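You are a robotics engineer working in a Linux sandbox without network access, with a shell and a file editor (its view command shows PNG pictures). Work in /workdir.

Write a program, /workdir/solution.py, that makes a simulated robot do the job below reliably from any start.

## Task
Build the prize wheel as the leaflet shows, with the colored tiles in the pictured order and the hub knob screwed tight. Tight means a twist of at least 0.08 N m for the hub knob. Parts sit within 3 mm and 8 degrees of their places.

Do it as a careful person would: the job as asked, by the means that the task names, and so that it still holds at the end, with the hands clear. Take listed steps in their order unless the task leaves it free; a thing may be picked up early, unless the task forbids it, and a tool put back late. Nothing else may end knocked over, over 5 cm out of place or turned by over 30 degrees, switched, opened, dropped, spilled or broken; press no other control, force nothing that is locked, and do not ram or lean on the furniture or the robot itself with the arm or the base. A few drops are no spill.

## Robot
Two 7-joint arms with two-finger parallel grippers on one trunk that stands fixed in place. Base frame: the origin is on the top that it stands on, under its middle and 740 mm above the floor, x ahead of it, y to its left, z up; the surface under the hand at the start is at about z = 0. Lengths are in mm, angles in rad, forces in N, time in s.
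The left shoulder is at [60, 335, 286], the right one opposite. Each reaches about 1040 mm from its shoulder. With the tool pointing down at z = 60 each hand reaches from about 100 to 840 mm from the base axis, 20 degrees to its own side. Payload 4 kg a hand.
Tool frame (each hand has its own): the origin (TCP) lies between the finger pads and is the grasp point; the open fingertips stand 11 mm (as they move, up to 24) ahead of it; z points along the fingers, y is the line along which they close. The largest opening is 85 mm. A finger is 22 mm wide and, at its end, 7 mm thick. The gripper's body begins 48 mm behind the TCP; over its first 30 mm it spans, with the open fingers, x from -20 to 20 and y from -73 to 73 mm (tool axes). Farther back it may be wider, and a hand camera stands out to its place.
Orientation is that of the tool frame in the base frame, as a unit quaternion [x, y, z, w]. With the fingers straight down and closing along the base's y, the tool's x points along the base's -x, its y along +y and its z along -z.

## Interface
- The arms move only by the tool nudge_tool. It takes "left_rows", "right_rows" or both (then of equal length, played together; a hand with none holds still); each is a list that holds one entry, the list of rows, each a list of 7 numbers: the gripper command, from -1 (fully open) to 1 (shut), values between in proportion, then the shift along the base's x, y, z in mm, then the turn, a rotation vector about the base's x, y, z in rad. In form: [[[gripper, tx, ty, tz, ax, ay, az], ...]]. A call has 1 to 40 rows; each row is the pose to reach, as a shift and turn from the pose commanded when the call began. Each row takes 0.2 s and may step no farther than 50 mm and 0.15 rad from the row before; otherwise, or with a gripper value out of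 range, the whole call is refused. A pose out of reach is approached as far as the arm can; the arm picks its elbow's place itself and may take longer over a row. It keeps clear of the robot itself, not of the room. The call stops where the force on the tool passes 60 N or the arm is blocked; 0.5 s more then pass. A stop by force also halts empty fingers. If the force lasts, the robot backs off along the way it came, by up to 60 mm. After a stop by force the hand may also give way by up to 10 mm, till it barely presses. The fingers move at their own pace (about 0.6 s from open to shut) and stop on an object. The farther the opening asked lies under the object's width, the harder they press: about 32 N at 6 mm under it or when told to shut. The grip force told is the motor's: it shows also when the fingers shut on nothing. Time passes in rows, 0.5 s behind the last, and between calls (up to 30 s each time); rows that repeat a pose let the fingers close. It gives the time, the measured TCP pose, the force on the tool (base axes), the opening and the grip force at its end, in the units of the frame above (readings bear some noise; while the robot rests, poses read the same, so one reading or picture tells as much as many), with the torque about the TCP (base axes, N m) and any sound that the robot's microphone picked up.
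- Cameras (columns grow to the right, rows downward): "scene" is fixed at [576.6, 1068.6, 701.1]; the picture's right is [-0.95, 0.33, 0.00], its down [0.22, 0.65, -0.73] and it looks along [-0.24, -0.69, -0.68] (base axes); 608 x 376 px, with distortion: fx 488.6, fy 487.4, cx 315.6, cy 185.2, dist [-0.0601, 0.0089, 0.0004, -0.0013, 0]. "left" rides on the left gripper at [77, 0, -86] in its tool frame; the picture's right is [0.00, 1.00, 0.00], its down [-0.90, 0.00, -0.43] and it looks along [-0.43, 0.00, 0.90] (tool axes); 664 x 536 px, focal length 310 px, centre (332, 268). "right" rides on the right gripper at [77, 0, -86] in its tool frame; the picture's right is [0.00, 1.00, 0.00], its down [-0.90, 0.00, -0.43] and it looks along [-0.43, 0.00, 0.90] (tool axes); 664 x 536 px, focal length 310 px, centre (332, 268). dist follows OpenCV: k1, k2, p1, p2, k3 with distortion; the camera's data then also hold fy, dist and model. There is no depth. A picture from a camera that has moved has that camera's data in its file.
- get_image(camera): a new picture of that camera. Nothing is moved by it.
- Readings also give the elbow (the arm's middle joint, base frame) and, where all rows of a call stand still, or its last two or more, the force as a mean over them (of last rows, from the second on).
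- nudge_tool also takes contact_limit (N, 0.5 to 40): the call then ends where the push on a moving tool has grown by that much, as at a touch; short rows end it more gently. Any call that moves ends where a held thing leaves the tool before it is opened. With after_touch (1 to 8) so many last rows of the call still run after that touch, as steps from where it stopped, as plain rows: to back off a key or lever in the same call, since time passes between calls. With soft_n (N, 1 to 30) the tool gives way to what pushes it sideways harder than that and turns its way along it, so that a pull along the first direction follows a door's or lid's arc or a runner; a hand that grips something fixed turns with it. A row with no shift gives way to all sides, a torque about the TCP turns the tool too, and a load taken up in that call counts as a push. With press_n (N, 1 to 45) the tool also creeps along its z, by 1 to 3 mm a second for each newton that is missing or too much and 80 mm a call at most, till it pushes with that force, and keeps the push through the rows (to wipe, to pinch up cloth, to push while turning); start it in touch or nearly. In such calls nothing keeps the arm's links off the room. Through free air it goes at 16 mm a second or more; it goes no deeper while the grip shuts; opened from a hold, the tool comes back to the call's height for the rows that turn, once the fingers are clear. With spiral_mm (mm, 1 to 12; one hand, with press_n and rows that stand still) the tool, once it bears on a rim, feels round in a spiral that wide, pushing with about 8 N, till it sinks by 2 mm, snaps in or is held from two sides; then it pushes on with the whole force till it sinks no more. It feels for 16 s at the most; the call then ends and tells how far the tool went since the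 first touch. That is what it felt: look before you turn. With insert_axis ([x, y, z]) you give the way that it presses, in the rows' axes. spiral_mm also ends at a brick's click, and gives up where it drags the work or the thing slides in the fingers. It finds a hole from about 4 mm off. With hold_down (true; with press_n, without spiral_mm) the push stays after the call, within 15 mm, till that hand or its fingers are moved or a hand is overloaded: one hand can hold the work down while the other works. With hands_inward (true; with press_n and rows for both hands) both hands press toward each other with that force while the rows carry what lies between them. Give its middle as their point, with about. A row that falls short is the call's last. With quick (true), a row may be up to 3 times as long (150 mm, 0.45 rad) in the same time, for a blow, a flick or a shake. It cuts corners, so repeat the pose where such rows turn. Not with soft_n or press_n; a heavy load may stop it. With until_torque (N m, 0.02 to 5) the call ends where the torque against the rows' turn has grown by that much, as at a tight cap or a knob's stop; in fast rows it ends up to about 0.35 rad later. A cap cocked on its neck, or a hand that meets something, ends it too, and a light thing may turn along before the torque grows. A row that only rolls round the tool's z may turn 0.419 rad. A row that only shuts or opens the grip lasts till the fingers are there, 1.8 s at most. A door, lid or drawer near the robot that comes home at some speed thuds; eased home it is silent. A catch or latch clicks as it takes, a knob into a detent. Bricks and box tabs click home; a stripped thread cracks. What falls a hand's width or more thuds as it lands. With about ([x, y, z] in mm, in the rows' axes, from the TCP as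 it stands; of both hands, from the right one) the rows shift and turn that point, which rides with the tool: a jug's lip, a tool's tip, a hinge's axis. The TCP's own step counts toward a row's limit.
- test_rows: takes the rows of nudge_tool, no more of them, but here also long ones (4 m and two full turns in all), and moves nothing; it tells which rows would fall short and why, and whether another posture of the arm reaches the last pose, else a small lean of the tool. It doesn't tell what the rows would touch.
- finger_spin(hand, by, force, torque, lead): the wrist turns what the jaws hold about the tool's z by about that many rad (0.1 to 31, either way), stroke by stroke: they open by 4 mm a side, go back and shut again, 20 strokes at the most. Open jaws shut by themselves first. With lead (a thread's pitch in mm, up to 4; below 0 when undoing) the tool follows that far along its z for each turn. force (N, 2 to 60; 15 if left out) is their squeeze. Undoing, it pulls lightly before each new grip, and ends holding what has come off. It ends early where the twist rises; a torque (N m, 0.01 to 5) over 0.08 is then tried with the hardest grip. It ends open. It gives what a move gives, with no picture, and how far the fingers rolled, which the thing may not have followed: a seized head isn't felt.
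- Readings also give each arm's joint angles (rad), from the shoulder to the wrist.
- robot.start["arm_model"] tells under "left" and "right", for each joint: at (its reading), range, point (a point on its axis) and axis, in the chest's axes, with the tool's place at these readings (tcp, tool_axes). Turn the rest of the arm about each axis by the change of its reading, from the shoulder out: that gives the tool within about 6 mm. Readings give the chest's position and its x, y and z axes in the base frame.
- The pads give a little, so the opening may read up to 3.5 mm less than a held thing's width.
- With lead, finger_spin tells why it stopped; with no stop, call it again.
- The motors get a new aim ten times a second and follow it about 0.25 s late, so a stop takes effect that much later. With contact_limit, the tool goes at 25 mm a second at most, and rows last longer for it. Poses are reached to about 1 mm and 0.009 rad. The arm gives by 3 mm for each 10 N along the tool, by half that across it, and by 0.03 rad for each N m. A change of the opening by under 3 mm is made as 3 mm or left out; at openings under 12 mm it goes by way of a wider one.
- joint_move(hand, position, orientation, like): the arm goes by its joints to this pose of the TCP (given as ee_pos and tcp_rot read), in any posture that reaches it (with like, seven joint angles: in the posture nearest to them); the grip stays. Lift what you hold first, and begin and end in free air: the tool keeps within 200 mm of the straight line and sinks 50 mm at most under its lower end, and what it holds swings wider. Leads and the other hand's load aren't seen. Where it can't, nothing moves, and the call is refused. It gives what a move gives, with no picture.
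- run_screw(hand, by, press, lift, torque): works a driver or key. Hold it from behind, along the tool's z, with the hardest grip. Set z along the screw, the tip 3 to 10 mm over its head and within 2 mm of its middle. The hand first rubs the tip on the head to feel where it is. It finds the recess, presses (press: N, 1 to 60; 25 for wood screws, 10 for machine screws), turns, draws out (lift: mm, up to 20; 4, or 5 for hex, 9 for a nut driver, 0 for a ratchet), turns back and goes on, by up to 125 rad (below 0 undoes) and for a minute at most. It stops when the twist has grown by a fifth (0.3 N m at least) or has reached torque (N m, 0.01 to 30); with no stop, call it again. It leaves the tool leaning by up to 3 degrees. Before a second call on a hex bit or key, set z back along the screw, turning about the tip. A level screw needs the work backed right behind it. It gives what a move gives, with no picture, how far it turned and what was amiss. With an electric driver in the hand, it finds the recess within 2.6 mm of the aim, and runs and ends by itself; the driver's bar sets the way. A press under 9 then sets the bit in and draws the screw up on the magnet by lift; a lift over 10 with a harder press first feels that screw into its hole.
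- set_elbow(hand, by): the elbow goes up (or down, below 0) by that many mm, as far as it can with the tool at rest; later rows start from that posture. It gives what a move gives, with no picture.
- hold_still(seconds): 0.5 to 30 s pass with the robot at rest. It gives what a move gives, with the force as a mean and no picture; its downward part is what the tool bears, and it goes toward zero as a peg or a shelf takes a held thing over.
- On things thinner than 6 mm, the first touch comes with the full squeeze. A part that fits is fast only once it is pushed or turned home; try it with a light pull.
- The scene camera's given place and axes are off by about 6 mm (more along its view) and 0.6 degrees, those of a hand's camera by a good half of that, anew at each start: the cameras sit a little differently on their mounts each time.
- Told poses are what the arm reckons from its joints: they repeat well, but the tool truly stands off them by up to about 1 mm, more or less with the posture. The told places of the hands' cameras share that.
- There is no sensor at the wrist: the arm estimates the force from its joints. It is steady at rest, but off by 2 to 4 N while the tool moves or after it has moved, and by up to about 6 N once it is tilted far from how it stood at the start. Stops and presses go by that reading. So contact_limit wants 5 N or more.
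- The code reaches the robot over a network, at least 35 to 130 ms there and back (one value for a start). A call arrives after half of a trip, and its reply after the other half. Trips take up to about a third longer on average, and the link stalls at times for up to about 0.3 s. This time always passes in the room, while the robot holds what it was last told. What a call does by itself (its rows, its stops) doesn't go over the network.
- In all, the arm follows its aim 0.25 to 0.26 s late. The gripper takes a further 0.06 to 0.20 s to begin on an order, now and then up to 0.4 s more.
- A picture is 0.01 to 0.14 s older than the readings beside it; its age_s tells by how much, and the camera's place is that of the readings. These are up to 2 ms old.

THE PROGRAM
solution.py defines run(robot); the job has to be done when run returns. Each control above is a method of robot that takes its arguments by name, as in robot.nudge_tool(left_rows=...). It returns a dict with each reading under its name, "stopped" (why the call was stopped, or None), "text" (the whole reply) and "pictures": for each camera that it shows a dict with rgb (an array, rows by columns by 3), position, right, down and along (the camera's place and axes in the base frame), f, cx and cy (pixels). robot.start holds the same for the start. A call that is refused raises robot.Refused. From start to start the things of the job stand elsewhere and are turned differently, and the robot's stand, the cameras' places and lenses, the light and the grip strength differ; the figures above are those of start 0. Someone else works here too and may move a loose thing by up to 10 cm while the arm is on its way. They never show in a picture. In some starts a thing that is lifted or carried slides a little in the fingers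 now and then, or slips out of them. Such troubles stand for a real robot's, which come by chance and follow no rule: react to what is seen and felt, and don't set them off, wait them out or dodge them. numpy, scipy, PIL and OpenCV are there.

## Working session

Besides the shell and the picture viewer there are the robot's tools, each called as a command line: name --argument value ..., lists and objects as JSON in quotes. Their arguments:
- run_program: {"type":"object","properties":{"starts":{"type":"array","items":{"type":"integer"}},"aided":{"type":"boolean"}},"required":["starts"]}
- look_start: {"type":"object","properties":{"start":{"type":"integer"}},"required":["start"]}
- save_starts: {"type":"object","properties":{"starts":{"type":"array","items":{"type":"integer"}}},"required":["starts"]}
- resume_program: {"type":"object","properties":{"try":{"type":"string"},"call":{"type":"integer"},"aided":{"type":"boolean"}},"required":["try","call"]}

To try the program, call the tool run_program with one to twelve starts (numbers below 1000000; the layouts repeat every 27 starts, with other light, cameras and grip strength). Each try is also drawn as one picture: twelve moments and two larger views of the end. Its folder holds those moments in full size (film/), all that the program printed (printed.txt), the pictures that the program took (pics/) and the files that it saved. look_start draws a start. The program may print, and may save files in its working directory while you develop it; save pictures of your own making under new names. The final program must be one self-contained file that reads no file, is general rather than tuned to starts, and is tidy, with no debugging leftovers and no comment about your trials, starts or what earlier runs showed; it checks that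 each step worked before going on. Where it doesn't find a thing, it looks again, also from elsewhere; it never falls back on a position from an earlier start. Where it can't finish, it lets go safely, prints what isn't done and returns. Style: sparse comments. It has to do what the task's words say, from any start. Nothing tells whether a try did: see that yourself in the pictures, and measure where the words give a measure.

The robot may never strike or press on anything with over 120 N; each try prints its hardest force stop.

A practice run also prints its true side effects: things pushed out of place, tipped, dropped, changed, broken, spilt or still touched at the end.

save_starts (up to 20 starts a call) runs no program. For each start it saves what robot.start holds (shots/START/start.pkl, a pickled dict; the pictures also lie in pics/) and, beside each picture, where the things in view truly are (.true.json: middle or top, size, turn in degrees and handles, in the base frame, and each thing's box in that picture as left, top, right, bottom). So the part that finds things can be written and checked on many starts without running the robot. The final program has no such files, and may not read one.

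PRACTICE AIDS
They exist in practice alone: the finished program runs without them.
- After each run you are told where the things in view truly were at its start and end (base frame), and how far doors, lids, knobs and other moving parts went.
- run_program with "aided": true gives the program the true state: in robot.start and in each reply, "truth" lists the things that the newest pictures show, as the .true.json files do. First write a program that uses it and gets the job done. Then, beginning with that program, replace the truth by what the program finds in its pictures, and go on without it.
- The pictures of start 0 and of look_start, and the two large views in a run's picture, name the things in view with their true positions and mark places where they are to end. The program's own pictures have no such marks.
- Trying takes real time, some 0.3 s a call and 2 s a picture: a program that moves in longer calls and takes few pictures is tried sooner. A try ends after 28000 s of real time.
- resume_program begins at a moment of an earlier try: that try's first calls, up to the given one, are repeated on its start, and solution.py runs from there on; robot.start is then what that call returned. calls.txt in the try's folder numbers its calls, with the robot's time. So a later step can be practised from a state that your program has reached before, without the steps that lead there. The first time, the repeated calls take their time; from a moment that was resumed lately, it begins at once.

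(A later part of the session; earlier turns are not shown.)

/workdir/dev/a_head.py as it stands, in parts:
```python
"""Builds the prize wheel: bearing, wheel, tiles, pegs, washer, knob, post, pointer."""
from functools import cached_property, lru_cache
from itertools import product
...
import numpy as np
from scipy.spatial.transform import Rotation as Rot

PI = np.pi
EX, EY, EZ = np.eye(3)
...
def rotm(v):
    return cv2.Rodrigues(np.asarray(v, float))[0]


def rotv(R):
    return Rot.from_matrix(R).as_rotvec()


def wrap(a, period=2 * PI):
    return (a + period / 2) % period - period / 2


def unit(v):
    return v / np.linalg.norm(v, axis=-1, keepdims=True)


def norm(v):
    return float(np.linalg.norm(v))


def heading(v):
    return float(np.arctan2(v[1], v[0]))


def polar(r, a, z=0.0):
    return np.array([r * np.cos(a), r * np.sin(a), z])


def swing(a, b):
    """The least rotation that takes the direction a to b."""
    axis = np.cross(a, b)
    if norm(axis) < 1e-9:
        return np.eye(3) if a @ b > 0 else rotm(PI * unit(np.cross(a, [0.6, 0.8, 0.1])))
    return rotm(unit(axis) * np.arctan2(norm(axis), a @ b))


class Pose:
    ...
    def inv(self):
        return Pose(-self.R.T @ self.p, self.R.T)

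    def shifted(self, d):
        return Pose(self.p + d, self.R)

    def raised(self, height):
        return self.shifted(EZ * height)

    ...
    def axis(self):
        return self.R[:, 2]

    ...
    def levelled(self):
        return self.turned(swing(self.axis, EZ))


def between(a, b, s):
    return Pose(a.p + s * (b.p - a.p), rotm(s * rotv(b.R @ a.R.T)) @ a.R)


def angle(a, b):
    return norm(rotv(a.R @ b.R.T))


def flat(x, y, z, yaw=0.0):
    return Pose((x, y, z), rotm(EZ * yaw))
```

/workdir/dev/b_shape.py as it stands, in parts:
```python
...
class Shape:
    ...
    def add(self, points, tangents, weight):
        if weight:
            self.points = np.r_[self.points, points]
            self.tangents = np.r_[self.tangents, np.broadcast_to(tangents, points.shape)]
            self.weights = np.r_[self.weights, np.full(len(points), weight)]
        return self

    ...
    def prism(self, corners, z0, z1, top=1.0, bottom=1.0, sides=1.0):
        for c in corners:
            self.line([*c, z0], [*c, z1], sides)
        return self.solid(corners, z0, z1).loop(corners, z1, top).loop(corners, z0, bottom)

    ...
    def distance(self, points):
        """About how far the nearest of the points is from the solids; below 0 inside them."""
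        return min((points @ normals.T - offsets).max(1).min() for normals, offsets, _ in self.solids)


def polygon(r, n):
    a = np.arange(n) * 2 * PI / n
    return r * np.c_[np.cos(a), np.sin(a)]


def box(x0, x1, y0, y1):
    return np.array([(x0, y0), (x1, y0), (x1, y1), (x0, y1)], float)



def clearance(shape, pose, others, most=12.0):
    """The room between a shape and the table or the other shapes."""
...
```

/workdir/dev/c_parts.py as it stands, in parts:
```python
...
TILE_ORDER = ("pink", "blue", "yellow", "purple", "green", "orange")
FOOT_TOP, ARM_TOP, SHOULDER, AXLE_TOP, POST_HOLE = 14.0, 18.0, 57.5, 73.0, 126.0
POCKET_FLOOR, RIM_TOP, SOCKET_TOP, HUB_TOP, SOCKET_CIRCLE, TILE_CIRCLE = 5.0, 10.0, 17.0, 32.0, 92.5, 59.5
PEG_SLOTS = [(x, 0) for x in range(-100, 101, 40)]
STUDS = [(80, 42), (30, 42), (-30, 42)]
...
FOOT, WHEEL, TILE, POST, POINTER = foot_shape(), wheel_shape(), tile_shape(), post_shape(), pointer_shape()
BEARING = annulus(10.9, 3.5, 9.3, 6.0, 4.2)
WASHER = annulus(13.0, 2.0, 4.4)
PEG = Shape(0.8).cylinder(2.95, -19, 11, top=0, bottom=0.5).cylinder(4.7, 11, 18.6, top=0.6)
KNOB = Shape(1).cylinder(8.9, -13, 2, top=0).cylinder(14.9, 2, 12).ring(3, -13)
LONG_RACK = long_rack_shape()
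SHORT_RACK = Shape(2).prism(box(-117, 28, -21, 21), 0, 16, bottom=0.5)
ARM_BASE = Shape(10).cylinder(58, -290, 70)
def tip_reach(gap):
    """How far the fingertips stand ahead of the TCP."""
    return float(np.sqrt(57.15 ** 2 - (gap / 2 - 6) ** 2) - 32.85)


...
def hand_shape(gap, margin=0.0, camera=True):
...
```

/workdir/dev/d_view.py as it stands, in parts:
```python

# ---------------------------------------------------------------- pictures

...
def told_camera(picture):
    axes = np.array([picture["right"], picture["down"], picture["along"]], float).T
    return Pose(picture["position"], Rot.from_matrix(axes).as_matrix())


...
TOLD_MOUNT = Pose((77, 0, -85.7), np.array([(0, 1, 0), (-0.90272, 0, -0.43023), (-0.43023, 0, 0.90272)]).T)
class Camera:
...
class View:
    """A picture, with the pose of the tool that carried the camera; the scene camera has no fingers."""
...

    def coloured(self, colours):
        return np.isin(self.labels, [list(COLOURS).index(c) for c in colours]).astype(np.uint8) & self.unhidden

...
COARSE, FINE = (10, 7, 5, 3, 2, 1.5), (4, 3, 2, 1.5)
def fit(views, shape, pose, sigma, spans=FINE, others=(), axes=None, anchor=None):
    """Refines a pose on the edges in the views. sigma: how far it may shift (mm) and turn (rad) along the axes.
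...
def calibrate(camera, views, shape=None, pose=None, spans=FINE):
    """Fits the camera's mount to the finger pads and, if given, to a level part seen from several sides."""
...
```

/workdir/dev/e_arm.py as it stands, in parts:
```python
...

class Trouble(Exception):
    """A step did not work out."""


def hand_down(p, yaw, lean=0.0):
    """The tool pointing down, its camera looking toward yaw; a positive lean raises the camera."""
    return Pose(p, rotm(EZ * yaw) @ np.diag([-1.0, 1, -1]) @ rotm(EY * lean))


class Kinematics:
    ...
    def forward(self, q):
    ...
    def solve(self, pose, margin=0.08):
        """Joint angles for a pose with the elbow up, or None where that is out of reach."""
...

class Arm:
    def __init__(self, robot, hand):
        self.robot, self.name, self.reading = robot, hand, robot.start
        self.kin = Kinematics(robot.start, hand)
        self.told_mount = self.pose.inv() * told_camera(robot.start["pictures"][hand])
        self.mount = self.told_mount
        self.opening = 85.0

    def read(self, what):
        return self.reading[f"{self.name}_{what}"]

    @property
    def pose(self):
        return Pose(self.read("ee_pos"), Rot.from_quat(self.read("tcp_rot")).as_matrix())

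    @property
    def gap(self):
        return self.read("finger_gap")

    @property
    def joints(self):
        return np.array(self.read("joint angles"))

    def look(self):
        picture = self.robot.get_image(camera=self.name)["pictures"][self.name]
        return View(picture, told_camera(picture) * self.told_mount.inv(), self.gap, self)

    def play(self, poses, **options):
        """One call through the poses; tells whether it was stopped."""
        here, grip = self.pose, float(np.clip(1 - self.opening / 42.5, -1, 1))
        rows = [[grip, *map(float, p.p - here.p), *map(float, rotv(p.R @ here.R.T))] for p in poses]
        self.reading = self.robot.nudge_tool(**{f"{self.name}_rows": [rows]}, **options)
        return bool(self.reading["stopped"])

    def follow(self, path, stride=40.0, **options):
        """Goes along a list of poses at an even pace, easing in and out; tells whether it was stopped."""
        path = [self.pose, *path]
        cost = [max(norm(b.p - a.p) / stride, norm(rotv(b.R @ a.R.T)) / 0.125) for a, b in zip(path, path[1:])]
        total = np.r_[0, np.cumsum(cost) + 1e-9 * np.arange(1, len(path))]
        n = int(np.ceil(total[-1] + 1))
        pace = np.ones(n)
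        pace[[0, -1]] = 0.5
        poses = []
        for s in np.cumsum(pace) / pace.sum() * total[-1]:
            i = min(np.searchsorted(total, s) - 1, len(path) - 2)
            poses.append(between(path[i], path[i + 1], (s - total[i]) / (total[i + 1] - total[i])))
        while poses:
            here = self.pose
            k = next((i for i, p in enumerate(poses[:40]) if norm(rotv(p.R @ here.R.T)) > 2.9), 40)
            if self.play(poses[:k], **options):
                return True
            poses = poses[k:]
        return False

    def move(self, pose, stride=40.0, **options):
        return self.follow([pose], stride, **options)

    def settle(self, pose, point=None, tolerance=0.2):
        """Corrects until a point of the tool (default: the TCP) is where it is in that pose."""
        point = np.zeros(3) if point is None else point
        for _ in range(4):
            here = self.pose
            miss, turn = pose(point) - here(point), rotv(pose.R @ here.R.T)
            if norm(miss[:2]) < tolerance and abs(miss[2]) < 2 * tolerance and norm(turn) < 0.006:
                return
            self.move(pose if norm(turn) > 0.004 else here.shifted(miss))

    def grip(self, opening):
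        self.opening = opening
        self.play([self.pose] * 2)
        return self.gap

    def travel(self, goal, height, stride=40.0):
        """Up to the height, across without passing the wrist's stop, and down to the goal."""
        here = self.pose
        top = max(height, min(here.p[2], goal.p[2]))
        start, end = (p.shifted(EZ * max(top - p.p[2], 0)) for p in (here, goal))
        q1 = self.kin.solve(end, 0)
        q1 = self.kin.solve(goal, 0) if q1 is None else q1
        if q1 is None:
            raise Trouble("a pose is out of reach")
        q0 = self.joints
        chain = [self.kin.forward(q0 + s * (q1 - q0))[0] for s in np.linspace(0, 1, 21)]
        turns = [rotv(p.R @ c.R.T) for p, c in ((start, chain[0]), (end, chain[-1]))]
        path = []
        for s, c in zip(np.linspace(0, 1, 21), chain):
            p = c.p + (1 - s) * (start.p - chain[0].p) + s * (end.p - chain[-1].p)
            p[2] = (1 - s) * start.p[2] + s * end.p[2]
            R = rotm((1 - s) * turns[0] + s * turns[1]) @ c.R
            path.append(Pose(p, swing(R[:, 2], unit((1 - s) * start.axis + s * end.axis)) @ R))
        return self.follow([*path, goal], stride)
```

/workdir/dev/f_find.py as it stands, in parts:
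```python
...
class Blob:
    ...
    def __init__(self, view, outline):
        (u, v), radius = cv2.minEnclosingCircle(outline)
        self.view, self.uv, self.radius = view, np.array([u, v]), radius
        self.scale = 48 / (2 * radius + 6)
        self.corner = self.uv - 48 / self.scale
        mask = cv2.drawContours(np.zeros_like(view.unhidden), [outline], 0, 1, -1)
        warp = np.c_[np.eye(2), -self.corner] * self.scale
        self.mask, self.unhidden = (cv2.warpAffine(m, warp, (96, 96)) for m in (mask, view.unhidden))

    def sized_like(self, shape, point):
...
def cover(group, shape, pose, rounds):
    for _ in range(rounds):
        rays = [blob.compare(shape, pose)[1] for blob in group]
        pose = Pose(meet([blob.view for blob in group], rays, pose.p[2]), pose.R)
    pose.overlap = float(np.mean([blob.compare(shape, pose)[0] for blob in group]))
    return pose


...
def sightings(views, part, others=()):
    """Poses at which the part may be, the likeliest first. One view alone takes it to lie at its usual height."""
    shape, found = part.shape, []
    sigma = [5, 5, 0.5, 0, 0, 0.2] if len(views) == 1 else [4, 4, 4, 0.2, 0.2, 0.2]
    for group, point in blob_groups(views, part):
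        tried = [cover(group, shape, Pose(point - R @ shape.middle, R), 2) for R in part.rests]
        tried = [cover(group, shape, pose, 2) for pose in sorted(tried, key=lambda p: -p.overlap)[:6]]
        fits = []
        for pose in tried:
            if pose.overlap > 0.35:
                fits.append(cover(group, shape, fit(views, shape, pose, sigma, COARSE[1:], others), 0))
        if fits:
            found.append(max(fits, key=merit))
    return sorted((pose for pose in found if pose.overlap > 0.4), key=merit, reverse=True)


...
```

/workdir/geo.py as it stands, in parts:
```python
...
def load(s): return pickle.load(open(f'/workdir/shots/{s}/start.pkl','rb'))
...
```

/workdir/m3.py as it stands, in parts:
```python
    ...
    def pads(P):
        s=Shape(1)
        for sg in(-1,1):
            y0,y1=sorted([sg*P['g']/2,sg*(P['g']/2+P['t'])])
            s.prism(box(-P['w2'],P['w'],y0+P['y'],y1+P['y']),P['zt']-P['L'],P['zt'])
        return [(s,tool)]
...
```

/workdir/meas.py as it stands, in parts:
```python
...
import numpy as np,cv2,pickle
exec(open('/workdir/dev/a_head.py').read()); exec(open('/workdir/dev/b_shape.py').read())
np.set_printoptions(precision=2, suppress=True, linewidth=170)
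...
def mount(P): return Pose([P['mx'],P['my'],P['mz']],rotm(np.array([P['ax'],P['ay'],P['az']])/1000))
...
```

```bash
cd /workdir && python3 - <<'E'
s=open('dev/e_arm.py').read()
s=s[:s.index('def between(')]+'''class Arm:
    def __init__(self, robot, hand):
        self.robot, self.name, self.reading = robot, hand, robot.start
        self.kin, self.camera = Kinematics(robot.start, hand), Camera(TOLD_MOUNT)
        self.aim, self.doubt = self.pose, 1.0
        self.opening = 85.0
        self.load = self.held = None

    def read(self, what):
        return self.reading[f"{self.name}_{what}"]

    @property
    def pose(self):
        return Pose(self.read("ee_pos"), Rot.from_quat(self.read("tcp_rot")).as_matrix())

    @property
    def gap(self):
        return self.read("finger_gap")

    @property
    def joints(self):
        return np.array(self.read("joint angles"))

    def observe(self, pose, variance):
        """Blends a measured pose into the commanded one, from which the rows count."""
        if norm(pose.p - self.aim.p) > 2.5 or angle(pose, self.aim) > 0.025:
            self.doubt = 100.0
        gain = self.doubt / (self.doubt + variance)
        self.aim, self.doubt = between(self.aim, pose, gain), (1 - gain) * self.doubt + 0.004

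    def view(self, picture):
        return View(picture, self.camera, told_camera(picture) * TOLD_MOUNT.inv(), self.gap)

    def look(self):
        view = self.view(self.robot.get_image(camera=self.name)["pictures"][self.name])
        self.observe(view.tool, 0.1)
        return view

    def call(self, control, **arguments):
        self.reading = getattr(self.robot, control)(**arguments)
        self.aim, self.doubt = self.pose, 0.6
        return self.reading["text"]

    def play(self, poses, **options):
        """One call through the poses; tells whether it was stopped."""
        aim, doubt, grip = self.aim, self.doubt, float(np.clip(1 - self.opening / 42.5, -1, 1))
        rows = [[grip, *map(float, p.p - aim.p), *map(float, rotv(p.R @ aim.R.T))] for p in poses]
        self.call("nudge_tool", **{f"{self.name}_rows": [rows]}, **options)
        if not self.reading["stopped"] and "press_n" not in options:
            self.aim, self.doubt = poses[-1], doubt
            self.observe(self.pose, 0.3)
        return bool(self.reading["stopped"])

    def follow(self, path, stride=40.0, **options):
        """Goes along a list of poses at an even pace, easing in and out; tells whether it was stopped."""
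        path = [self.aim, *path]
        cost = [max(norm(b.p - a.p) / stride, angle(a, b) / 0.125, 1e-6) for a, b in zip(path, path[1:])]
        total = np.r_[0, np.cumsum(cost)]
        pace = np.ones(int(np.ceil(total[-1] + 1)))
        pace[[0, -1]] = 0.5
        poses = []
        for s in np.cumsum(pace) / pace.sum() * total[-1]:
            i = min(np.searchsorted(total, s) - 1, len(path) - 2)
            poses.append(between(path[i], path[i + 1], (s - total[i]) / (total[i + 1] - total[i])))
        while poses:
            if norm(poses[0].p - self.aim.p) > 49 or angle(poses[0], self.aim) > 0.148:
                return True
            count = next((i for i, p in enumerate(poses[:40]) if angle(p, self.aim) > 2.9), 40)
            if self.play(poses[:count], **options):
                return True
            poses = poses[count:]
        return False

    def move(self, pose, stride=40.0, **options):
        return self.follow([pose], stride, **options)

    def press(self, force, rows=5, **options):
        self.play([self.aim] * rows, press_n=force, insert_axis=[0, 0, -1], **options)

    def grip(self, opening):
        self.opening = opening
        self.play([self.aim] * 2)

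    def holds(self, part):
        return abs(self.gap - part.width) < 4

    def above(self, pose, height):
        """The pose, raised until the hand and its load are clear of that height."""
        lowest = pose(hand_shape(30).cloud)[:, 2].min()
        if self.load:
            lowest = min(lowest, (pose * self.held)(self.load.shape.cloud)[:, 2].min())
        return pose.raised(max(height - lowest, 0))

    def travel(self, goal, height=CRUISE):
        """Up to the height, across without passing the wrist's stop, and down to the goal."""
        start, end = self.above(self.aim, height), self.above(goal, height)
        start = start.raised(max(end.p[2] - start.p[2], 0) * (end.p[2] > 250))
        end = end.raised(max(start.p[2] - end.p[2], 0) * (start.p[2] > 250))
        q0, q1 = self.joints, self.kin.solve(goal, 0)
        if q1 is None:
            raise Trouble("a pose is out of reach")
        steps = np.linspace(0, 1, 21)
        chain = [self.kin.forward(q0 + s * (q1 - q0))[0] for s in steps]
        turns = [rotv(p.R @ c.R.T) for p, c in ((start, chain[0]), (end, chain[-1]))]
        path = []
        for s, c in zip(steps, chain):
            p = c.p + (1 - s) * (start.p - chain[0].p) + s * (end.p - chain[-1].p)
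            p[2] = (1 - s) * start.p[2] + s * end.p[2]
            R = rotm((1 - s) * turns[0] + s * turns[1]) @ c.R
            path.append(Pose(p, swing(R[:, 2], unit((1 - s) * start.axis + s * end.axis)) @ R))
        stopped = self.follow([*path, goal])
        if self.load and not self.holds(self.load):
            raise Trouble(f"the {self.load.name} slipped out")
        if stopped or norm(self.pose.p - goal.p) > 6 or angle(self.pose, goal) > 0.06:
            raise Trouble("the arm did not get there")
'''
s=s.replace('''class Trouble(''','''CRUISE, OVERHEAD = 100.0, 320.0  # heights that clear the kit, and the leaflet too


class Trouble(''')
open('dev/e_arm.py','w').write(s)
s=open('dev/c_parts.py').read()
s=s.replace('prism(box(-117, 28, -21, 21), 0, 16, bottom=0.5)','prism(box(-72.5, 72.5, -21, 21), 0, 16, bottom=0.5)')
open('dev/c_parts.py','w').write(s)
s=open('dev/a_head.py').read()
s=s.replace('from functools','from dataclasses import dataclass\nfrom functools').replace('from scipy.spatial.transform','from scipy.spatial.transform')
open('dev/a_head.py','w').write(s)
s=open('dev/f_find.py').read()
s=s.replace('''        self.mask, self.unhidden = (cv2.warpAffine(m, warp, (96, 96)) for m in (mask, view.unhidden))
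''','''        self.mask, self.unhidden, table = (cv2.warpAffine(m, warp, (96, 96))
                                           for m in (mask, view.unhidden, view.coloured(["table"])))
        around = cv2.dilate(self.mask, np.ones((13, 13))) & self.unhidden & (1 - self.mask)
        self.on_table = (around & table).sum() > 0.4 * around.sum()
''')
s=s.replace('''            found.append(max(fits, key=merit))
''','''            found.append(max(fits, key=merit))
            found[-1].on_table = group[0].on_table
''')
s=s.replace('''    def coloured''','''    def coloured''')
open('dev/f_find.py','w').write(s)
E
cat > dev/g_job.py <<'E'

# ---------------------------------------------------------------- the parts

@dataclass(eq=False)
class Part:
    name: str
    shape: Shape
    colours: list  # sets of colours to look for
    rests: list  # orientations in which it may lie
    level: float = 0.0  # height of its origin when it stands on the table
    turns: int = 1  # how many turns about its axis look alike; 0 for a round part
    flips: bool = False  # whether it is the same either way up
    width: float = 0.0  # between the pads
    grips: tuple = ()
    base: "Part" = None
    seat: Pose = None  # in the frame of the base
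    entry: float = 0.0  # how far above the seat it may first meet the base
    push: float = 12.0
    pose: Pose = None
    done: bool = False

    def alike(self, pose):
        return [pose * flat(0, 0, 0, a) for a in np.arange(self.turns or 24) * 2 * PI / (self.turns or 24)]

    def seats(self):
        return self.alike(self.base.pose * self.seat)


def spun(count, period=2 * PI, tip=np.zeros(3)):
    return [rotm(EZ * period * k / count) @ rotm(tip) for k in range(count)]


def tumbled(most):
    """Orientations of a round part, its axis up to that many degrees off the vertical."""
    return [R for tilt in np.radians(np.arange(0, most + 1, 22.5))
            for R in spun(max(1, round(16 * np.sin(tilt))), tip=EY * tilt)]


def grips(width, pinch, depths, spins, most_lean):
    """Tool poses in a part's frame, each with its cost; the pinch point lies at a depth behind the fingertips."""
    found = []
    for spin, lean, depth in product(spins, range(-most_lean, most_lean + 1, 5), depths):
        tool = hand_down(pinch, np.radians(spin), np.radians(lean))
        found.append((abs(lean) / 12 + (depths[0] - depth) / 2, tool.shifted((depth - tip_reach(width)) * tool.axis)))
    return dict(width=width, grips=found)


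def kit():
    wood, around = ("wood", "brown", "orange", "yellow"), range(0, 360, 15)
    foot = Part("foot", FOOT, [("black",)], spun(24), done=True)
    wheel = Part("wheel", WHEEL, [wood + TILE_ORDER], spun(6, PI / 3), turns=6, base=foot,
                 seat=flat(0, 0, FOOT_TOP + 7), entry=AXLE_TOP - FOOT_TOP - 7, **grips(34, (0, 0, 22), [9], around, 0))
    bearing = Part("bearing", BEARING, [("white", "black")], tumbled(90), 3.5, 0, True, base=foot,
                   seat=flat(0, 0, FOOT_TOP + 3.5), entry=AXLE_TOP - FOOT_TOP,
                   **grips(22, (0, 0, 0), [2.6, 1.4], around, 90))
    tiles = [Part(f"{colour} tile", TILE, [(colour,)], spun(24), 6.5, 1, True, base=wheel, entry=5,
                  seat=flat(*polar(TILE_CIRCLE, a, POCKET_FLOOR + 6.5), a), **grips(49, (0, 0, 3), [3.3], [90, 270], 0))
             for colour, a in zip(TILE_ORDER, np.radians(range(30, 360, 60)))]
    peg_grips = grips(9.6, (0, 0, 14), [7, 3], around, 90)
    pegs = [Part("peg", PEG, [("yellow",), wood], tumbled(180), 19, 0, base=wheel, entry=12, push=20,
                 seat=flat(*at, POCKET_FLOOR + 19), **peg_grips) for at in polygon(SOCKET_CIRCLE, 6)]
    washer = Part("washer", WASHER, [("white",)], tumbled(90), 2, 0, True, base=wheel, entry=AXLE_TOP - SHOULDER,
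                  seat=flat(0, 0, SHOULDER - wheel.seat.p[2] + 2), push=6,
                  **grips(26, (0, 0, 0), [3.5, 1.2], around, 90))
    knob = Part("knob", KNOB, [("teal",)], tumbled(180), 13, 0, base=wheel, entry=AXLE_TOP - SHOULDER - 4,
                seat=washer.seat.raised(15), push=6, **grips(29.6, (0, 0, 7), [7, 3], around, 180))
    post = Part("post", POST, [("brown",), wood], spun(6, PI / 2) + spun(12, PI, EY * PI / 2), 40, 4, True, base=foot,
                seat=flat(POST_HOLE, 0, ARM_TOP + 28), entry=12, push=20,
                **grips(14, (0, 0, 17), [9, 4], range(0, 360, 90), 90))
    pointer = Part("pointer", POINTER, [("red",), ("red", "pink")], spun(24), 6, 1, True, base=post,
                   seat=flat(0, 0, 34), entry=12, push=15, **grips(24, (0, 0, 0), [4, 2, 0], [0, 180], 45))
    return foot, bearing, wheel, tiles, pegs, washer, knob, post, pointer


# ---------------------------------------------------------------- the job

class Job:
    def __init__(self, robot):
        self.robot = robot
        self.arm, self.helper = Arm(robot, "left"), Arm(robot, "right")
        (self.foot, self.bearing, self.wheel, self.tiles, self.pegs,
         self.washer, self.knob, self.post, self.pointer) = kit()
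        wood = self.wheel.colours[0]
        self.rack = Part("rack", LONG_RACK, [wood + ("teal", "white", "black")], spun(24))
        self.stand = Part("stand", SHORT_RACK, [wood + ("red",)], spun(12, PI), turns=2)
        self.steps = [self.bearing, self.wheel, *self.tiles, *self.pegs, self.washer, self.knob, self.post, self.pointer]
        self.things = [self.foot, self.rack, self.stand, *self.steps]
        self.scene_camera = Camera(Pose())
        self.overviews = [self.scene(robot.start), *(a.view(robot.start["pictures"][a.name]) for a in self.arms)]
        self.ground = []

    @property
    def arms(self):
        return self.arm, self.helper

    def scene(self, reply=None):
        picture = (reply or self.robot.get_image(camera="scene"))["pictures"]["scene"]
        return View(picture, self.scene_camera, told_camera(picture))

    # ------------------------------------------------------------ where things are

    def others(self, part, near, reach=150):
        return [(t.shape, t.pose) for t in self.things
                if t is not part and t.pose and norm(t.pose.p - near) < reach + t.shape.radius]

    def put(self, part, pose):
        """Notes a new pose, for the part and for what sits on it."""
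        for t in self.steps:
            if t.done and t.base is part and t is not self.wheel:
                self.put(t, pose * part.pose.inv() * t.pose)
        part.pose = pose

    def usual(self, part, pose):
        """Of the poses that look alike, the one with its top up that is nearest to the last known."""
        if part.flips and pose.axis[2] < 0:
            pose = pose * Pose(R=rotm(EX * PI))
        if pose.tilt < 0.12:
            pose = pose.levelled()
        return min(part.alike(pose), key=lambda p: angle(p, part.pose or pose))

    def inside(self, point):
        """How far a point lies within the area over which the kit was laid out."""
        if len(self.ground) < 3:
            return -1000.0
        return cv2.pointPolygonTest(cv2.convexHull(np.float32(self.ground)), tuple(map(float, point[:2])), True)

    def spotted(self, views, part):
        found = [pose for view in views for pose in sightings([view], part)
                 if pose.on_table or self.inside(pose.p) > -60]
        return sorted(found, key=merit, reverse=True)

    def scan(self, near):
        """Wide views from above the places known to be free, the nearest first."""
        yield self.scene()
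        spots = self.ground or [arm.aim.p[:2] for arm in self.arms]
        for turn in (0, 2.2, -2.2):
            visited = []
            for spot in sorted(spots, key=lambda s: norm(s - near[:2])):
                if all(norm(spot - other) > 170 for other in visited):
                    arm = next((a for a in self.arms if 200 < norm(spot - a.kin.shoulder[:2]) < 690), None)
                    tool = arm and hand_down([*spot, OVERHEAD + 25], heading(spot - arm.kin.shoulder[:2]) + PI + turn)
                    if arm and arm.kin.solve(tool) is not None:
                        visited.append(spot)
                        self.use(arm).travel(tool, OVERHEAD)
                        yield arm.look()

    def sight(self, part):
        """Finds roughly where a thing stands."""
        views, scan = self.overviews, self.scan(self.foot.pose.p if self.foot.pose else np.zeros(3))
        while True:
            found = [pose for pose in self.spotted(views, part) if pose.overlap > 0.7 and pose.support > 0.33]
            if found:
                part.pose = found[0]
                self.ground.append(part.pose.p[:2])
                return
            views = [next(scan, None)]
            if not views[0]:
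                raise Trouble(f"the {part.name} is not to be seen")
            self.overviews += views

    def vantages(self, arm, point, height):
        """Two tool poses side by side from which the hand sees the point."""
        outward = unit((point - arm.kin.shoulder) * [1, 1, 0])
        now = heading(-arm.aim.R[:, 0])
        for shift, turn in product((0, 50, -50, 100, 140), sorted(np.radians(range(-180, 180, 30)), key=abs)):
            middle = hand_down([*(point + shift * outward)[:2], height], now + turn)
            ahead = (point - middle.p) @ -middle.R[:, 0]
            pair = [middle.shifted(side * 55 * middle.R[:, 1]) for side in (-1, 1)]
            if -95 < ahead < 20 and all(arm.kin.solve(p) is not None for p in pair):
                return sorted(pair, key=lambda p: norm(p.p - arm.aim.p))
        return None

    def stereo(self, point, height=135):
        for arm in self.arms:
            pair = self.vantages(arm, point, height)
            if pair:
                self.use(arm)
                if not arm.load:
                    arm.opening = 85
                return [arm.travel(tool) or arm.look() for tool in pair]
        return []

    def recognise(self, part, views):
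        """Looks for a part in a pair of close views and notes its pose."""
        if not views:
            return False
        others = self.others(part, views[0].tool.p, 300)
        if part.shape.extent > 60:
            found = [cover([], part.shape, pose, 0) for pose in ()]
            found = [fit(views, part.shape, pose, [5, 5, 2, 0.05, 0.05, 0.2], COARSE, others)
                     for pose in self.spotted(views, part)[:3] if pose.overlap > 0.55]
            found.sort(key=lambda p: -p.support)
        else:
            found = sightings(views, part)
        taken = [t.pose.p for t in self.steps if t is not part and t.shape is part.shape and t.pose]
        for pose in found:
            if pose.support > 0.4 and all(norm(pose.p - p) > 8 for p in taken):
                self.put(part, self.usual(part, pose))
                return True
        return False

    def search(self, part, near):
        if self.recognise(part, self.stereo(near)):
            return
        tried = []
        for view in self.scan(near):
            for pose in self.spotted([view], part)[:3]:
                if all(norm(pose.p - p) > 50 for p in tried):
                    tried.append(pose.p)
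                    if self.recognise(part, self.stereo(pose.p)):
                        return
        raise Trouble(f"the {part.name} is not to be seen")

    def confirm(self, part, views, arm=None):
        """Measures a part that should be about where it was; tells whether it is."""
        others = self.others(part, part.pose.p)
        if arm and arm.load:
            others.append((arm.load.shape, views[-1].tool * arm.held))
        tip = 0.15 if part.pose.tilt > 0.05 else 0.005
        sigma = [5, 5, 0.8, tip, tip, 0.15 * bool(part.turns)]
        pose = max((fit(views, part.shape, part.pose, sigma, spans, others, part.pose.R) for spans in (FINE, COARSE)),
                   key=lambda p: p.support)
        last = fit(views[-1:], part.shape, pose, [0.3] * 3 + [0] * 3, (1.5,), others)
        note("confirm", part, pose, last.support)
        if min(pose.support, last.support) < 0.4:
            return False
        self.put(part, self.usual(part, pose))
        return True

    # ------------------------------------------------------------ planning

    def cost(self, arm, part, tool):
        """How awkward it is to have the hand there, and its joint angles; None where it can't be."""
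        lean = PI - tool.tilt
        if lean > 1.15 or lean > 0.55 and self.inside(tool.p - 300 * tool.axis) < -60:
            return None
        q = arm.kin.solve(tool)
        if q is None or arm.kin.solve(arm.above(tool, CRUISE)) is None:
            return None
        others = self.others(part, tool.p, 150 + 200 * lean) + [(ARM_BASE, Pose(a.kin.shoulder)) for a in self.arms]
        room = clearance(hand_shape(part.width + OPEN_BY), tool.raised(4), others, 4)
        if room < 0.3 or clearance(hand_shape(part.width), tool, others, 4) < 0.15:
            return None
        return 1.5 * (4 - room) + 3 * lean ** 2 + 5 * max(abs(q[6]) - 2.6, 0), q

    def plan(self, arm, part, goals, most_lean):
        """The best grip that can both take the part and bring it to one of the goals."""
        best, known = (np.inf, None), {}
        for own, grip in sorted(part.grips, key=lambda g: g[0]):
            if own > best[0] or PI - grip.tilt > most_lean + 0.01:
                continue
            here = self.cost(arm, part, part.pose * grip)
            if here is None or own + here[0] > best[0]:
                continue
            for goal in goals:
                key = tuple(np.round(np.r_[(goal * grip).p, (goal * grip).R.ravel() * 50] + 0.137))
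                if key not in known:
                    known[key] = self.cost(arm, part, goal * grip)
                if known[key]:
                    turning = abs(here[1][6] - arm.joints[6]) + abs(here[1][6] - known[key][1][6])
                    best = min(best, (own + here[0] + known[key][0] + 0.3 * turning, grip), key=lambda b: b[0])
        return best[1]

    def best_goal(self, arm, part, goals):
        costs = [(self.cost(arm, part, goal * arm.held.inv()), goal) for goal in goals]
        costs = [(c[0] + 0.5 * abs(c[1][6] - arm.joints[6]), goal) for c, goal in costs if c]
        if not costs:
            raise Trouble(f"there is no way to set the {part.name} down")
        return min(costs, key=lambda c: c[0])[1]

    def free_spots(self, part):
        """Bare places on the table that the working arm reaches with ease, the roomiest first."""
        low, high = np.min(self.ground, 0), np.max(self.ground, 0)
        spots = []
        for x, y in product(np.arange(low[0], high[0], 20), np.arange(low[1], high[1], 20)):
            p = np.array([x, y, 3.0])
            if self.inside(p) > 0 and 270 < norm((p - self.arm.kin.shoulder)[:2]) < 620:
                room = min([s.distance(at.inv()([p * [1, 1, 0] + EZ * at.p[2]])) for s, at in self.others(part, p)] + [150])
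                if room > part.shape.extent + 12:
                    spots.append((norm(p - part.pose.p) - 5 * min(room, part.shape.extent + 55), p))
        return [p for _, p in sorted(spots, key=lambda s: s[0])]

    # ------------------------------------------------------------ handling

    def use(self, arm):
        """Gets the other arm out of the way."""
        other = self.helper if arm is self.arm else self.arm
        if other in self.busy:
            self.park(other)
        self.busy.add(arm)
        return arm

    def park(self, arm):
        side = np.sign(arm.kin.shoulder[1])
        spot = self.home if arm is self.arm else np.array([260, 250 * side, OVERHEAD + 30])
        goal = hand_down(spot, heading(spot - arm.kin.shoulder) + PI)
        arm.travel(goal, CRUISE if arm is self.arm else OVERHEAD)
        self.busy.discard(arm)

    def pick(self, arm, part, grip):
        self.use(arm).opening = part.width + OPEN_BY
        views = []
        for approach in (lambda tool: arm.above(tool, CRUISE), lambda tool: tool.raised(32)):
            (arm.move if views else arm.travel)(approach(part.pose * grip))
            views.append(arm.look())
            if not self.confirm(part, views):
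                raise Trouble(f"the {part.name} is not where it was")
        tool = part.pose * grip
        arm.move(tool, 5, contact_limit=7)
        if arm.pose.p[2] > tool.p[2] + 2.5:
            raise Trouble(f"something is in the way of the {part.name}")
        arm.grip(0)
        if not arm.holds(part):
            raise Trouble(f"the fingers missed the {part.name}")
        arm.load, arm.held = part, grip.inv().raised(0)
        self.last, part.pose = part.pose.p, None
        arm.move(tool.raised(30), 10)

    def feel_hold(self, arm, view):
        """Measures how the load sits between the pads."""
        part = arm.load
        pose = fit([view], part.shape, view.tool * arm.held, [1.5, 0.2, 1.5, 0.005, 0.1, 0.02 * bool(part.turns)],
                   COARSE[1:], axes=view.tool.R)
        held = view.tool.inv() * pose
        note("held", part, pose, held.p - arm.held.p, np.degrees(rotv(held.R @ arm.held.R.T)))
        if pose.support > 0.3:
            arm.held = held if angle(held, arm.held) > 0.06 or part is self.wheel else Pose(held.p, arm.held.R)

    def release(self, arm):
        part = arm.load
        pose = arm.pose * arm.held
        arm.load = None
        part.pose = pose
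        arm.grip(part.width + 7)
        arm.move(arm.aim.raised(25), 10)

    def set_down(self, arm, part, goals):
        tool = self.best_goal(arm, part, goals) * arm.held.inv()
        arm.travel(tool.raised(12))
        arm.move(tool.raised(-1), 3, contact_limit=6)
        self.release(arm)

    def bring_home(self, arm, part):
        seat = self.best_goal(arm, part, self.goals(part))
        arm.travel((seat * arm.held.inv()).raised(part.entry + 14))
        view = arm.look()
        self.feel_hold(arm, view)
        if part is not self.wheel and not self.confirm(part.base, [view], arm):
            raise Trouble(f"the {part.base.name} is not where it was")
        seat = min(self.goals(part), key=lambda s: angle(s, seat))
        tool = seat * arm.held.inv()
        arm.move(tool.raised(part.entry + 4))
        arm.move(tool.raised(-2), 3, contact_limit=6)
        note("touch", part, arm.pose.p - tool.p)
        if part is self.knob:
            return self.screw(arm, tool)
        for _ in range(3):
            if arm.pose.p[2] < tool.p[2] + 1.5:
                break
            arm.press(part.push, spiral_mm=3)
            note("spiral", part, arm.pose.p - tool.p)
        arm.press(part.push)
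        note("press", part, arm.pose.p - tool.p)
        self.release(arm)

    def screw(self, arm, tool):
        arm.press(5)
        for _ in range(6):
            text = arm.call("finger_spin", hand=arm.name, by=15.0, force=15, torque=0.12, lead=1.0)
            note("spin", self.knob, arm.pose.p - tool.p, text.split("\n")[-1])
            arm.look()
            if "twist" in text and "rose" in text:
                break
        arm.opening = 45
        self.release(arm)

    def goals(self, part):
        seats = part.seats()
        if part is self.wheel or part is self.pointer:
            yaw = self.foot.pose.yaw
            seats = [min(part.base.alike(part.base.pose), key=lambda p: abs(wrap(p.yaw - yaw))) * part.seat]
        return seats

    def assemble(self, part):
        arm = self.arm
        if part in (self.wheel, self.post):
            part.pose = min(part.alike(part.pose), key=lambda p: angle(p, self.foot.pose))
        for _ in range(4):
            grip = self.plan(arm, part, self.goals(part)[:1 if part is self.post else None],
                             0 if part is self.knob else 0.7)
            if grip:
                break
            self.shift(part)
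        self.pick(arm, part, grip)
        self.bring_home(arm, part)
        part.done = True
        arm.move(arm.above(arm.aim, CRUISE + 10))
        view = arm.look()
        self.confirm(part.base, [view])
        seat = min(self.goals(part), key=lambda s: angle(s, part.pose))
        self.confirm(part, [view])
        note("seated", part, part.pose.p - seat.p)

    def shift(self, part):
        """Sets a part down at a free spot, nearer to upright or within reach of the working arm."""
        spots = self.free_spots(part)
        for tilt in (0, PI / 2)[:1 + (part.pose.tilt > 1.9)]:
            for arm in self.arms:
                near = [p for p in spots if norm((p - arm.kin.shoulder)[:2]) < 690]
                for spot in near[:30:10]:
                    goals = [Pose(spot, R) * flat(0, 0, 0, a) for R in spun(12, tip=EY * tilt)
                             for a in ((0, PI) if tilt else (0,))]
                    goals = [g.raised(-g(part.shape.cloud)[:, 2].min()) for g in goals]
                    grip = self.plan(arm, part, goals, PI)
                    if grip:
                        self.pick(arm, part, grip)
                        self.set_down(arm, part, goals)
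                        return self.search(part, part.pose.p)
        raise Trouble(f"the {part.name} can't be taken up")

    # ------------------------------------------------------------ the steps

    def survey(self):
        self.busy = set()
        for part in (self.foot, self.wheel):
            self.sight(part)
        self.arm, self.helper = sorted(self.arms, key=lambda a: norm(a.kin.shoulder - self.foot.pose.p))
        self.home = self.wheel.pose.p * [1, 1, 0] + EZ * 200
        for arm in self.arms:
            calibrate(arm.camera, [arm.view(self.robot.start["pictures"][arm.name])], spans=(14, 10, *COARSE))
        self.park(self.helper)
        arm, views = self.use(self.arm), []
        outward = heading(self.home - arm.kin.shoulder)
        for turn in sorted((-2, 0, 2), key=lambda t: t * np.sign(arm.joints[6])):
            arm.travel(hand_down(self.wheel.pose.p * [1, 1, 0] + EZ * 135, outward + PI + turn),
                       CRUISE if views else OVERHEAD)
            views.append(arm.look())
        if not self.recognise(self.wheel, views[:1]):
            raise Trouble("no wheel")
        self.wheel.pose, support = calibrate(arm.camera, views, WHEEL, self.wheel.pose, COARSE + (1.5,))
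        note("calibrated", self.wheel, support, arm.camera.mount.p)
        self.overviews.append(self.scene())
        for part in (self.rack, self.stand, *self.tiles):
            self.sight(part)
        self.search(self.foot, self.foot.pose.p)
        self.search(self.rack, self.rack.pose.p)
        self.ground += [p[:2] for p in self.rack.pose([(x, 20, 0) for x in (-120, 120)])]
        for peg, slot in zip(self.pegs, PEG_SLOTS):
            peg.pose = self.rack.pose * flat(*slot, 8 + 19)
        views = self.stereo(self.rack.pose((*STUDS[1], 15)))
        for part in (self.knob, self.washer, self.bearing):
            self.recognise(part, views)
            note("found", part, part.pose)

    def run(self):
        self.survey()
        for part in self.steps:
            if part is self.post:
                views = self.stereo(self.stand.pose.p)
                for p in (self.stand, self.post, self.pointer):
                    self.recognise(p, views)
                    note("found", p, p.pose)
            if part in self.tiles:
                self.search(part, part.pose.p)
            self.assemble(part)
        self.park(self.arm)


OPEN_BY = 14


def run(robot):
    Job(robot).run()
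E
cat > dev/dbg.py <<'E'

# ---- development aids
import pickle as _pk
np.set_printoptions(precision=2, suppress=True, linewidth=170)
_N, _K, _T = [0], {}, {'time': 0, 'truth': {}}
def P(p):
    if p is None: return 'None'
    return f'{p.p} yaw {np.degrees(p.yaw):.1f} tilt {np.degrees(p.tilt):.1f}' + (f' sup {p.support:.2f}/{p.count}' if hasattr(p, 'support') else '') + (f' iou {p.overlap:.2f}' if hasattr(p, 'overlap') else '')
def note(*a):
    print(f'[{_T["time"]:.0f} v{_N[0]}]', *(x.name if isinstance(x, (Part, Arm)) else P(x) if isinstance(x, Pose) else f'{x:.2f}' if isinstance(x, float) else x for x in a))
_look = Arm.look
def _look2(self):
    v = _look(self)
    _N[0] += 1
    _K[self.name] = _K.get(self.name, 0) + 1
    c = self.camera
    _pk.dump(dict(k=_K[self.name], f=v.f, tool=(v.tool.p, v.tool.R), gap=v.gap, mount=(c.mount.p, c.mount.R), name=self.name, table=(c.table, c.table_share),
                  held=self.load and (self.load.name, self.held.p, self.held.R), truth=self.reading.get('truth'),
                  things=[(t.name, t.pose.p, t.pose.R) for t in _T['job'].things if t.pose]), open(f'v{_N[0]:03d}.pkl', 'wb'))
    return v
Arm.look = _look2
_call = Arm.call
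def _call2(self, control, **o):
    r = _call(self, control, **o)
    _T['time'] = self.reading['time']
    extra = [l for l in r.split('\n') if not l.startswith(('time', 'left_', 'right_', 'chest', 'left joints', 'right joints'))]
    o = {k: v for k, v in o.items() if not k.endswith('rows') and k != 'insert_axis'}
    if extra and not (o.get('contact_limit') and len(extra) == 1 and 'as much as was asked' in extra[0]):
        note('   ', self, control, o, 'F', self.read('ft_force'), 'gap', self.gap, extra)
    q = self.joints
    if abs(q[2]) > 0.8: note('    swivel', self, q)
    return r
Arm.call = _call2
_init = Job.__init__
def _init2(self, robot):
    _T['job'] = self
    _init(self, robot)
Job.__init__ = _init2
_rec = Job.recognise
def _rec2(self, part, views):
    r = _rec(self, part, views)
    note('recognise', part, r, part.pose)
    return r
Job.recognise = _rec2
_tinit = Trouble.__init__
def _tinit2(self, *a):
    _tinit(self, *a); note('TROUBLE', *a)
Trouble.__init__ = _tinit2
E
cat > mk.sh <<'E'
#!/bin/bash
cd /workdir/dev; cat a_head.py b_shape.py c_parts.py d_view.py e_arm.py f_find.py g_job.py "$@" > ../solution.py; python3 -m py_compile ../solution.py
E
./mk.sh dbg.py && python3 -c "
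import time;t=time.time()
from off import *
k=kit(); print(time.time()-t, len(k[6].grips))"
```

```text
0.9903910160064697 3504
```

run_program --starts '[0]'

```text
start 0: the program crashed; ended at 219 s after 130 calls; force stops 0; side effects: none; picture: runs/011_start0/film.png
truly, at the start (base frame, mm): prize wheel foot middle [359.0, 322.0, 36.0], turned -147.0 degrees; ball bearing middle [427.0, 662.0, 19.0], turned -135.0 degrees; wooden wheel middle [587.0, 496.0, 16.0], turned -135.0 degrees; prize tile middle [274.0, 154.0, 7.0], turned -134.0 degrees; brass peg middle [470.0, 647.0, 27.0], turned -135.0 degrees; prize tile middle [144.0, 273.0, 7.0], turned -152.0 degrees; brass peg middle [442.0, 619.0, 27.0], turned -135.0 degrees; prize tile middle [103.0, 104.0, 7.0], turned -122.0 degrees; brass peg middle [414.0, 590.0, 27.0], turned -135.0 degrees; prize tile middle [187.0, 53.0, 7.0], turned -113.0 degrees; brass peg middle [385.0, 562.0, 27.0], turned -135.0 degrees; prize tile middle [193.0, 186.0, 7.0], turned -147.0 degrees; brass peg middle [357.0, 534.0, 27.0], turned -135.0 degrees; prize tile middle [28.0, 210.0, 7.0], turned -120.0 degrees; brass peg middle [329.0, 506.0, 27.0], turned -135.0 degrees; nylon washer middle [391.0, 627.0, 17.0], turned -135.0 degrees
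truly, at the end (base frame, mm): prize wheel foot middle [359.0, 323.0, 36.0], turned -147.0 degrees; wooden wheel middle [387.0, 343.0, 78.0], turned -155.0 degrees; prize tile middle [289.0, 174.0, 7.0], turned -90.0 degrees; brass peg middle [470.0, 647.0, 27.0], turned -135.0 degrees; prize tile middle [144.0, 273.0, 7.0], turned -152.0 degrees; brass peg middle [442.0, 619.0, 27.0], turned -135.0 degrees; prize tile middle [103.0, 104.0, 7.0], turned -122.0 degrees; brass peg middle [414.0, 590.0, 27.0], turned -135.0 degrees; prize tile middle [187.0, 53.0, 7.0], turned -113.0 degrees; brass peg middle [385.0, 562.0, 27.0], turned -135.0 degrees; prize tile middle [193.0, 186.0, 7.0], turned -147.0 degrees; brass peg middle [357.0, 534.0, 27.0], turned -135.0 degrees; prize tile middle [28.0, 210.0, 7.0], turned -120.0 degrees; brass peg middle [329.0, 506.0, 27.0], turned -135.0 degrees; nylon washer middle [391.0, 627.0, 17.0], turned -135.0 degrees; pointer post middle [231.0, 440.0, 44.0], turned -135.0 degrees
 'spiral_mm': 3} F [0.8, -2.0, 1.0] gap 31.20 ['the left tool went since the first touch: [-1.1, 3.9, -0.6]', 'stopped in row 5 (left hand): it sank and bears again, or is held from two sides; the commanded pose is now the measured one']
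[133 v19] spiral wheel [-0.76  2.27 41.14]
[135 v19] press wheel [-0.76  2.27 41.14]
[139 v20] confirm foot [387.15 341.26  -1.1 ] yaw -147.1 tilt 0.0 sup 0.00/0 0
[139 v20] confirm wheel [386.13 342.68  61.55] yaw -148.8 tilt 1.3 sup 0.57/683 0.56
[139 v20] seated wheel [-1.02  1.42 41.65]
[143 v22] recognise pink tile True [273.94 153.74   6.52] yaw 136.0 tilt 0.0
[144 v23] confirm pink tile [274.16 153.64   6.85] yaw 136.0 tilt 0.1 sup 0.84/178 0.84
[146 v24] confirm pink tile [273.95 153.63   6.56] yaw 136.1 tilt 0.2 sup 0.82/356 0.85
[163 v26] recognise pink tile True [288.78 174.42   5.9 ] yaw 179.2 tilt 0.0
[164 v27] confirm pink tile [288.61 174.21   6.3 ] yaw 179.5 tilt 0.1 sup 0.81/178 0.80
[166 v28] confirm pink tile [288.68 174.28   6.09] yaw 179.6 tilt 0.1 sup 0.85/356 0.93
[181 v30] recognise pink tile True [288.91 174.6    6.16] yaw -179.9 tilt 0.0
[183 v31] confirm pink tile [288.61 174.76   6.81] yaw 179.9 tilt 0.0 sup 0.82/178 0.82
[184 v32] confirm pink tile [288.59 174.7    6.59] yaw 179.9 tilt 0.1 sup 0.83/356 0.84
[200 v34] recognise pink tile True [288.33 173.86   6.22] yaw 179.8 tilt 0.0
[202 v35] confirm pink tile [288.24 174.     6.46] yaw 179.9 tilt 0.1 sup 0.84/178 0.85
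[203 v36] confirm pink tile [288.27 174.03   6.43] yaw 179.8 tilt 0.1 sup 0.84/356 0.84
[219 v38] recognise pink tile True [288.91 173.82   6.09] yaw -179.6 tilt 0.0
Traceback (most recent call last):
  File "solution.py", line 1262, in run
    Job(robot).run()
    ~~~~~~~~~~~~~~^^
  File "solution.py", line 1254, in run
    self.assemble(part)
    ~~~~~~~~~~~~~^^^^^^
  File "solution.py", line 1183, in assemble
    self.pick(arm, part, grip)
    ~~~~~~~~~^^^^^^^^^^^^^^^^^
  File "solution.py", line 1093, in pick
    (arm.move if views else arm.travel)(approach(part.pose * grip))
                                                 ~~~~~~~~~~^~~~~~
  File "solution.py", line 61, in __mul__
    return Pose(self(other.p), self.R @ other.R)
                     ^^^^^^^
AttributeError: 'NoneType' object has no attribute 'p'
```

```bash
cd /workdir && head -48 runs/011_start0/printed.txt | cut -c1-330; tail -5 runs/011_start0/calls.txt | cut -c1-200
```

```text
[20 v3] recognise wheel True [586.96 495.3   -0.28] yaw 44.9 tilt 0.0
[20 v3] calibrated wheel 0.89 [ 77.74   2.06 -91.22]
[35 v6] recognise foot True [387.16 341.01  -0.84] yaw -147.3 tilt 0.0
[39 v8] recognise rack False [399.19 583.67   0.26] yaw 45.7 tilt 0.0 sup 0.51/588 iou 0.95
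[44 v10] recognise rack True [370.22 600.98   0.67] yaw -134.7 tilt 0.0
[49 v12] recognise knob True [355.33 597.91  19.7 ] yaw -1.2 tilt 29.8
[49 v12] found knob [355.33 597.91  19.7 ] yaw -1.2 tilt 29.8
[49 v12] recognise washer True [390.8  627.08  17.24] yaw -119.4 tilt 0.0
[49 v12] found washer [390.8  627.08  17.24] yaw -119.4 tilt 0.0
[49 v12] recognise bearing True [426.06 662.08  21.78] yaw 60.0 tilt 23.9
[49 v12] found bearing [426.06 662.08  21.78] yaw 60.0 tilt 23.9
[52 v13] confirm bearing [427.15 663.3   20.73] yaw 61.2 tilt 10.1 sup 0.62/193 0.62
[54 v14] confirm bearing [426.3  662.75  19.33] yaw 60.6 tilt 0.7 sup 0.72/417 0.73
[63 v15] held bearing [386.03 340.39  89.  ] yaw 47.6 tilt 1.3 sup 0.59/221 [-0.35  0.05  0.8 ] [ 0.  -1.1 -0. ]
[63 v15] confirm foot [386.99 340.53  -0.92] yaw -147.3 tilt 0.0 sup 0.90/308 0.90
[66 v15] touch bearing [ 0.99  0.22 44.64]
[75 v15]     left nudge_tool {'press_n': 12.0, 'spiral_mm': 3} F [-0.1, 1.2, -0.7] gap 20.30 ['the left tool went since the first touch: [0.2, -0.8, -1.2]', 'stopped in row 5 (left hand): it sank and bears again, or is held from two sides; the commanded pose is now the measured one']
[75 v15] spiral bearing [ 1.09 -0.48 43.34]
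[83 v15]     left nudge_tool {'press_n': 12.0, 'spiral_mm': 3} F [-0.4, -2.2, 0.2] gap 20.30 ['the left tool went since the first touch: [-0.5, 1.5, -0.5]', 'stopped in row 5 (left hand): it sank and bears again, or is held from two sides; the commanded pose is now the measured one']
[83 v15] spiral bearing [ 0.49  0.92 42.94]
[91 v15]     left nudge_tool {'press_n': 12.0, 'spiral_mm': 3} F [-1.6, -2.7, 0.5] gap 20.30 ['the left tool went since the first touch: [0.4, 0.2, -0.4]', 'stopped in row 5 (left hand): it sank and bears again, or is held from two sides; the commanded pose is now the measured one']
[91 v15] spiral bearing [ 0.89  1.12 42.64]
[92 v15] press bearing [ 0.89  1.12 42.64]
[96 v16] confirm foot [387.15 341.26  -1.1 ] yaw -147.1 tilt 0.1 sup 0.89/305 0.89
[96 v16] confirm bearing [387.48 341.71  59.7 ] yaw 48.4 tilt 0.4 sup 0.59/251 0.59
[96 v16] seated bearing [ 0.33  0.45 43.3 ]
[99 v17] confirm wheel [586.32 495.57  -0.44] yaw -135.1 tilt 0.0 sup 0.94/722 0.94
[100 v18] confirm wheel [586.49 495.64  -0.13] yaw -135.1 tilt 0.1 sup 0.90/1405 0.86
[108 v19] held wheel [385.46 339.47  85.59] yaw -148.5 tilt 0.2 sup 0.54/444 [-1.68  0.08  0.93] [-0.01 -0.08  1.08]
[112 v19] touch wheel [ 0.74 -0.83 42.94]
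[119 v19]     left nudge_tool {'press_n': 12.0, 'spiral_mm': 3} F [-0.3, -1.9, 1.1] gap 31.20 ['the left tool went since the first touch: [-0.6, 2.4, -1.0]', 'stopped in row 5 (left hand): it sank and bears again, or is held from two sides; the commanded pose is now the measured one']
[119 v19] spiral wheel [ 0.24  1.97 42.14]
[126 v19]     left nudge_tool {'press_n': 12.0, 'spiral_mm': 3} F [-0.8, 1.5, 0.7] gap 31.20 ['the left tool went since the first touch: [-0.2, -3.6, -0.2]', 'stopped in row 5 (left hand): it sank and bears again, or is held from two sides; the commanded pose is now the measured one']
[126 v19] spiral wheel [-0.06 -1.53 41.94]
[133 v19]     left nudge_tool {'press_n': 12.0, 'spiral_mm': 3} F [0.8, -2.0, 1.0] gap 31.20 ['the left tool went since the first touch: [-1.1, 3.9, -0.6]', 'stopped in row 5 (left hand): it sank and bears again, or is held from two sides; the commanded pose is now the measured one']
[133 v19] spiral wheel [-0.76  2.27 41.14]
[135 v19] press wheel [-0.76  2.27 41.14]
[139 v20] confirm foot [387.15 341.26  -1.1 ] yaw -147.1 tilt 0.0 sup 0.00/0 0
[139 v20] confirm wheel [386.13 342.68  61.55] yaw -148.8 tilt 1.3 sup 0.57/683 0.56
[139 v20] seated wheel [-1.02  1.42 41.65]
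[143 v22] recognise pink tile True [273.94 153.74   6.52] yaw 136.0 tilt 0.0
[144 v23] confirm pink tile [274.16 153.64   6.85] yaw 136.0 tilt 0.1 sup 0.84/178 0.84
[146 v24] confirm pink tile [273.95 153.63   6.56] yaw 136.1 tilt 0.2 sup 0.82/356 0.85
[163 v26] recognise pink tile True [288.78 174.42   5.9 ] yaw 179.2 tilt 0.0
[164 v27] confirm pink tile [288.61 174.21   6.3 ] yaw 179.5 tilt 0.1 sup 0.81/178 0.80
[166 v28] confirm pink tile [288.68 174.28   6.09] yaw 179.6 tilt 0.1 sup 0.85/356 0.93
[181 v30] recognise pink tile True [288.91 174.6    6.16] yaw -179.9 tilt 0.0
[183 v31] confirm pink tile [288.61 174.76   6.81] yaw 179.9 tilt 0.0 sup 0.82/178 0.82
126 215.6 s nudge_tool
127 217.4 s nudge_tool
128 217.5 s get_image
129 219.0 s nudge_tool
130 219.1 s get_image
```

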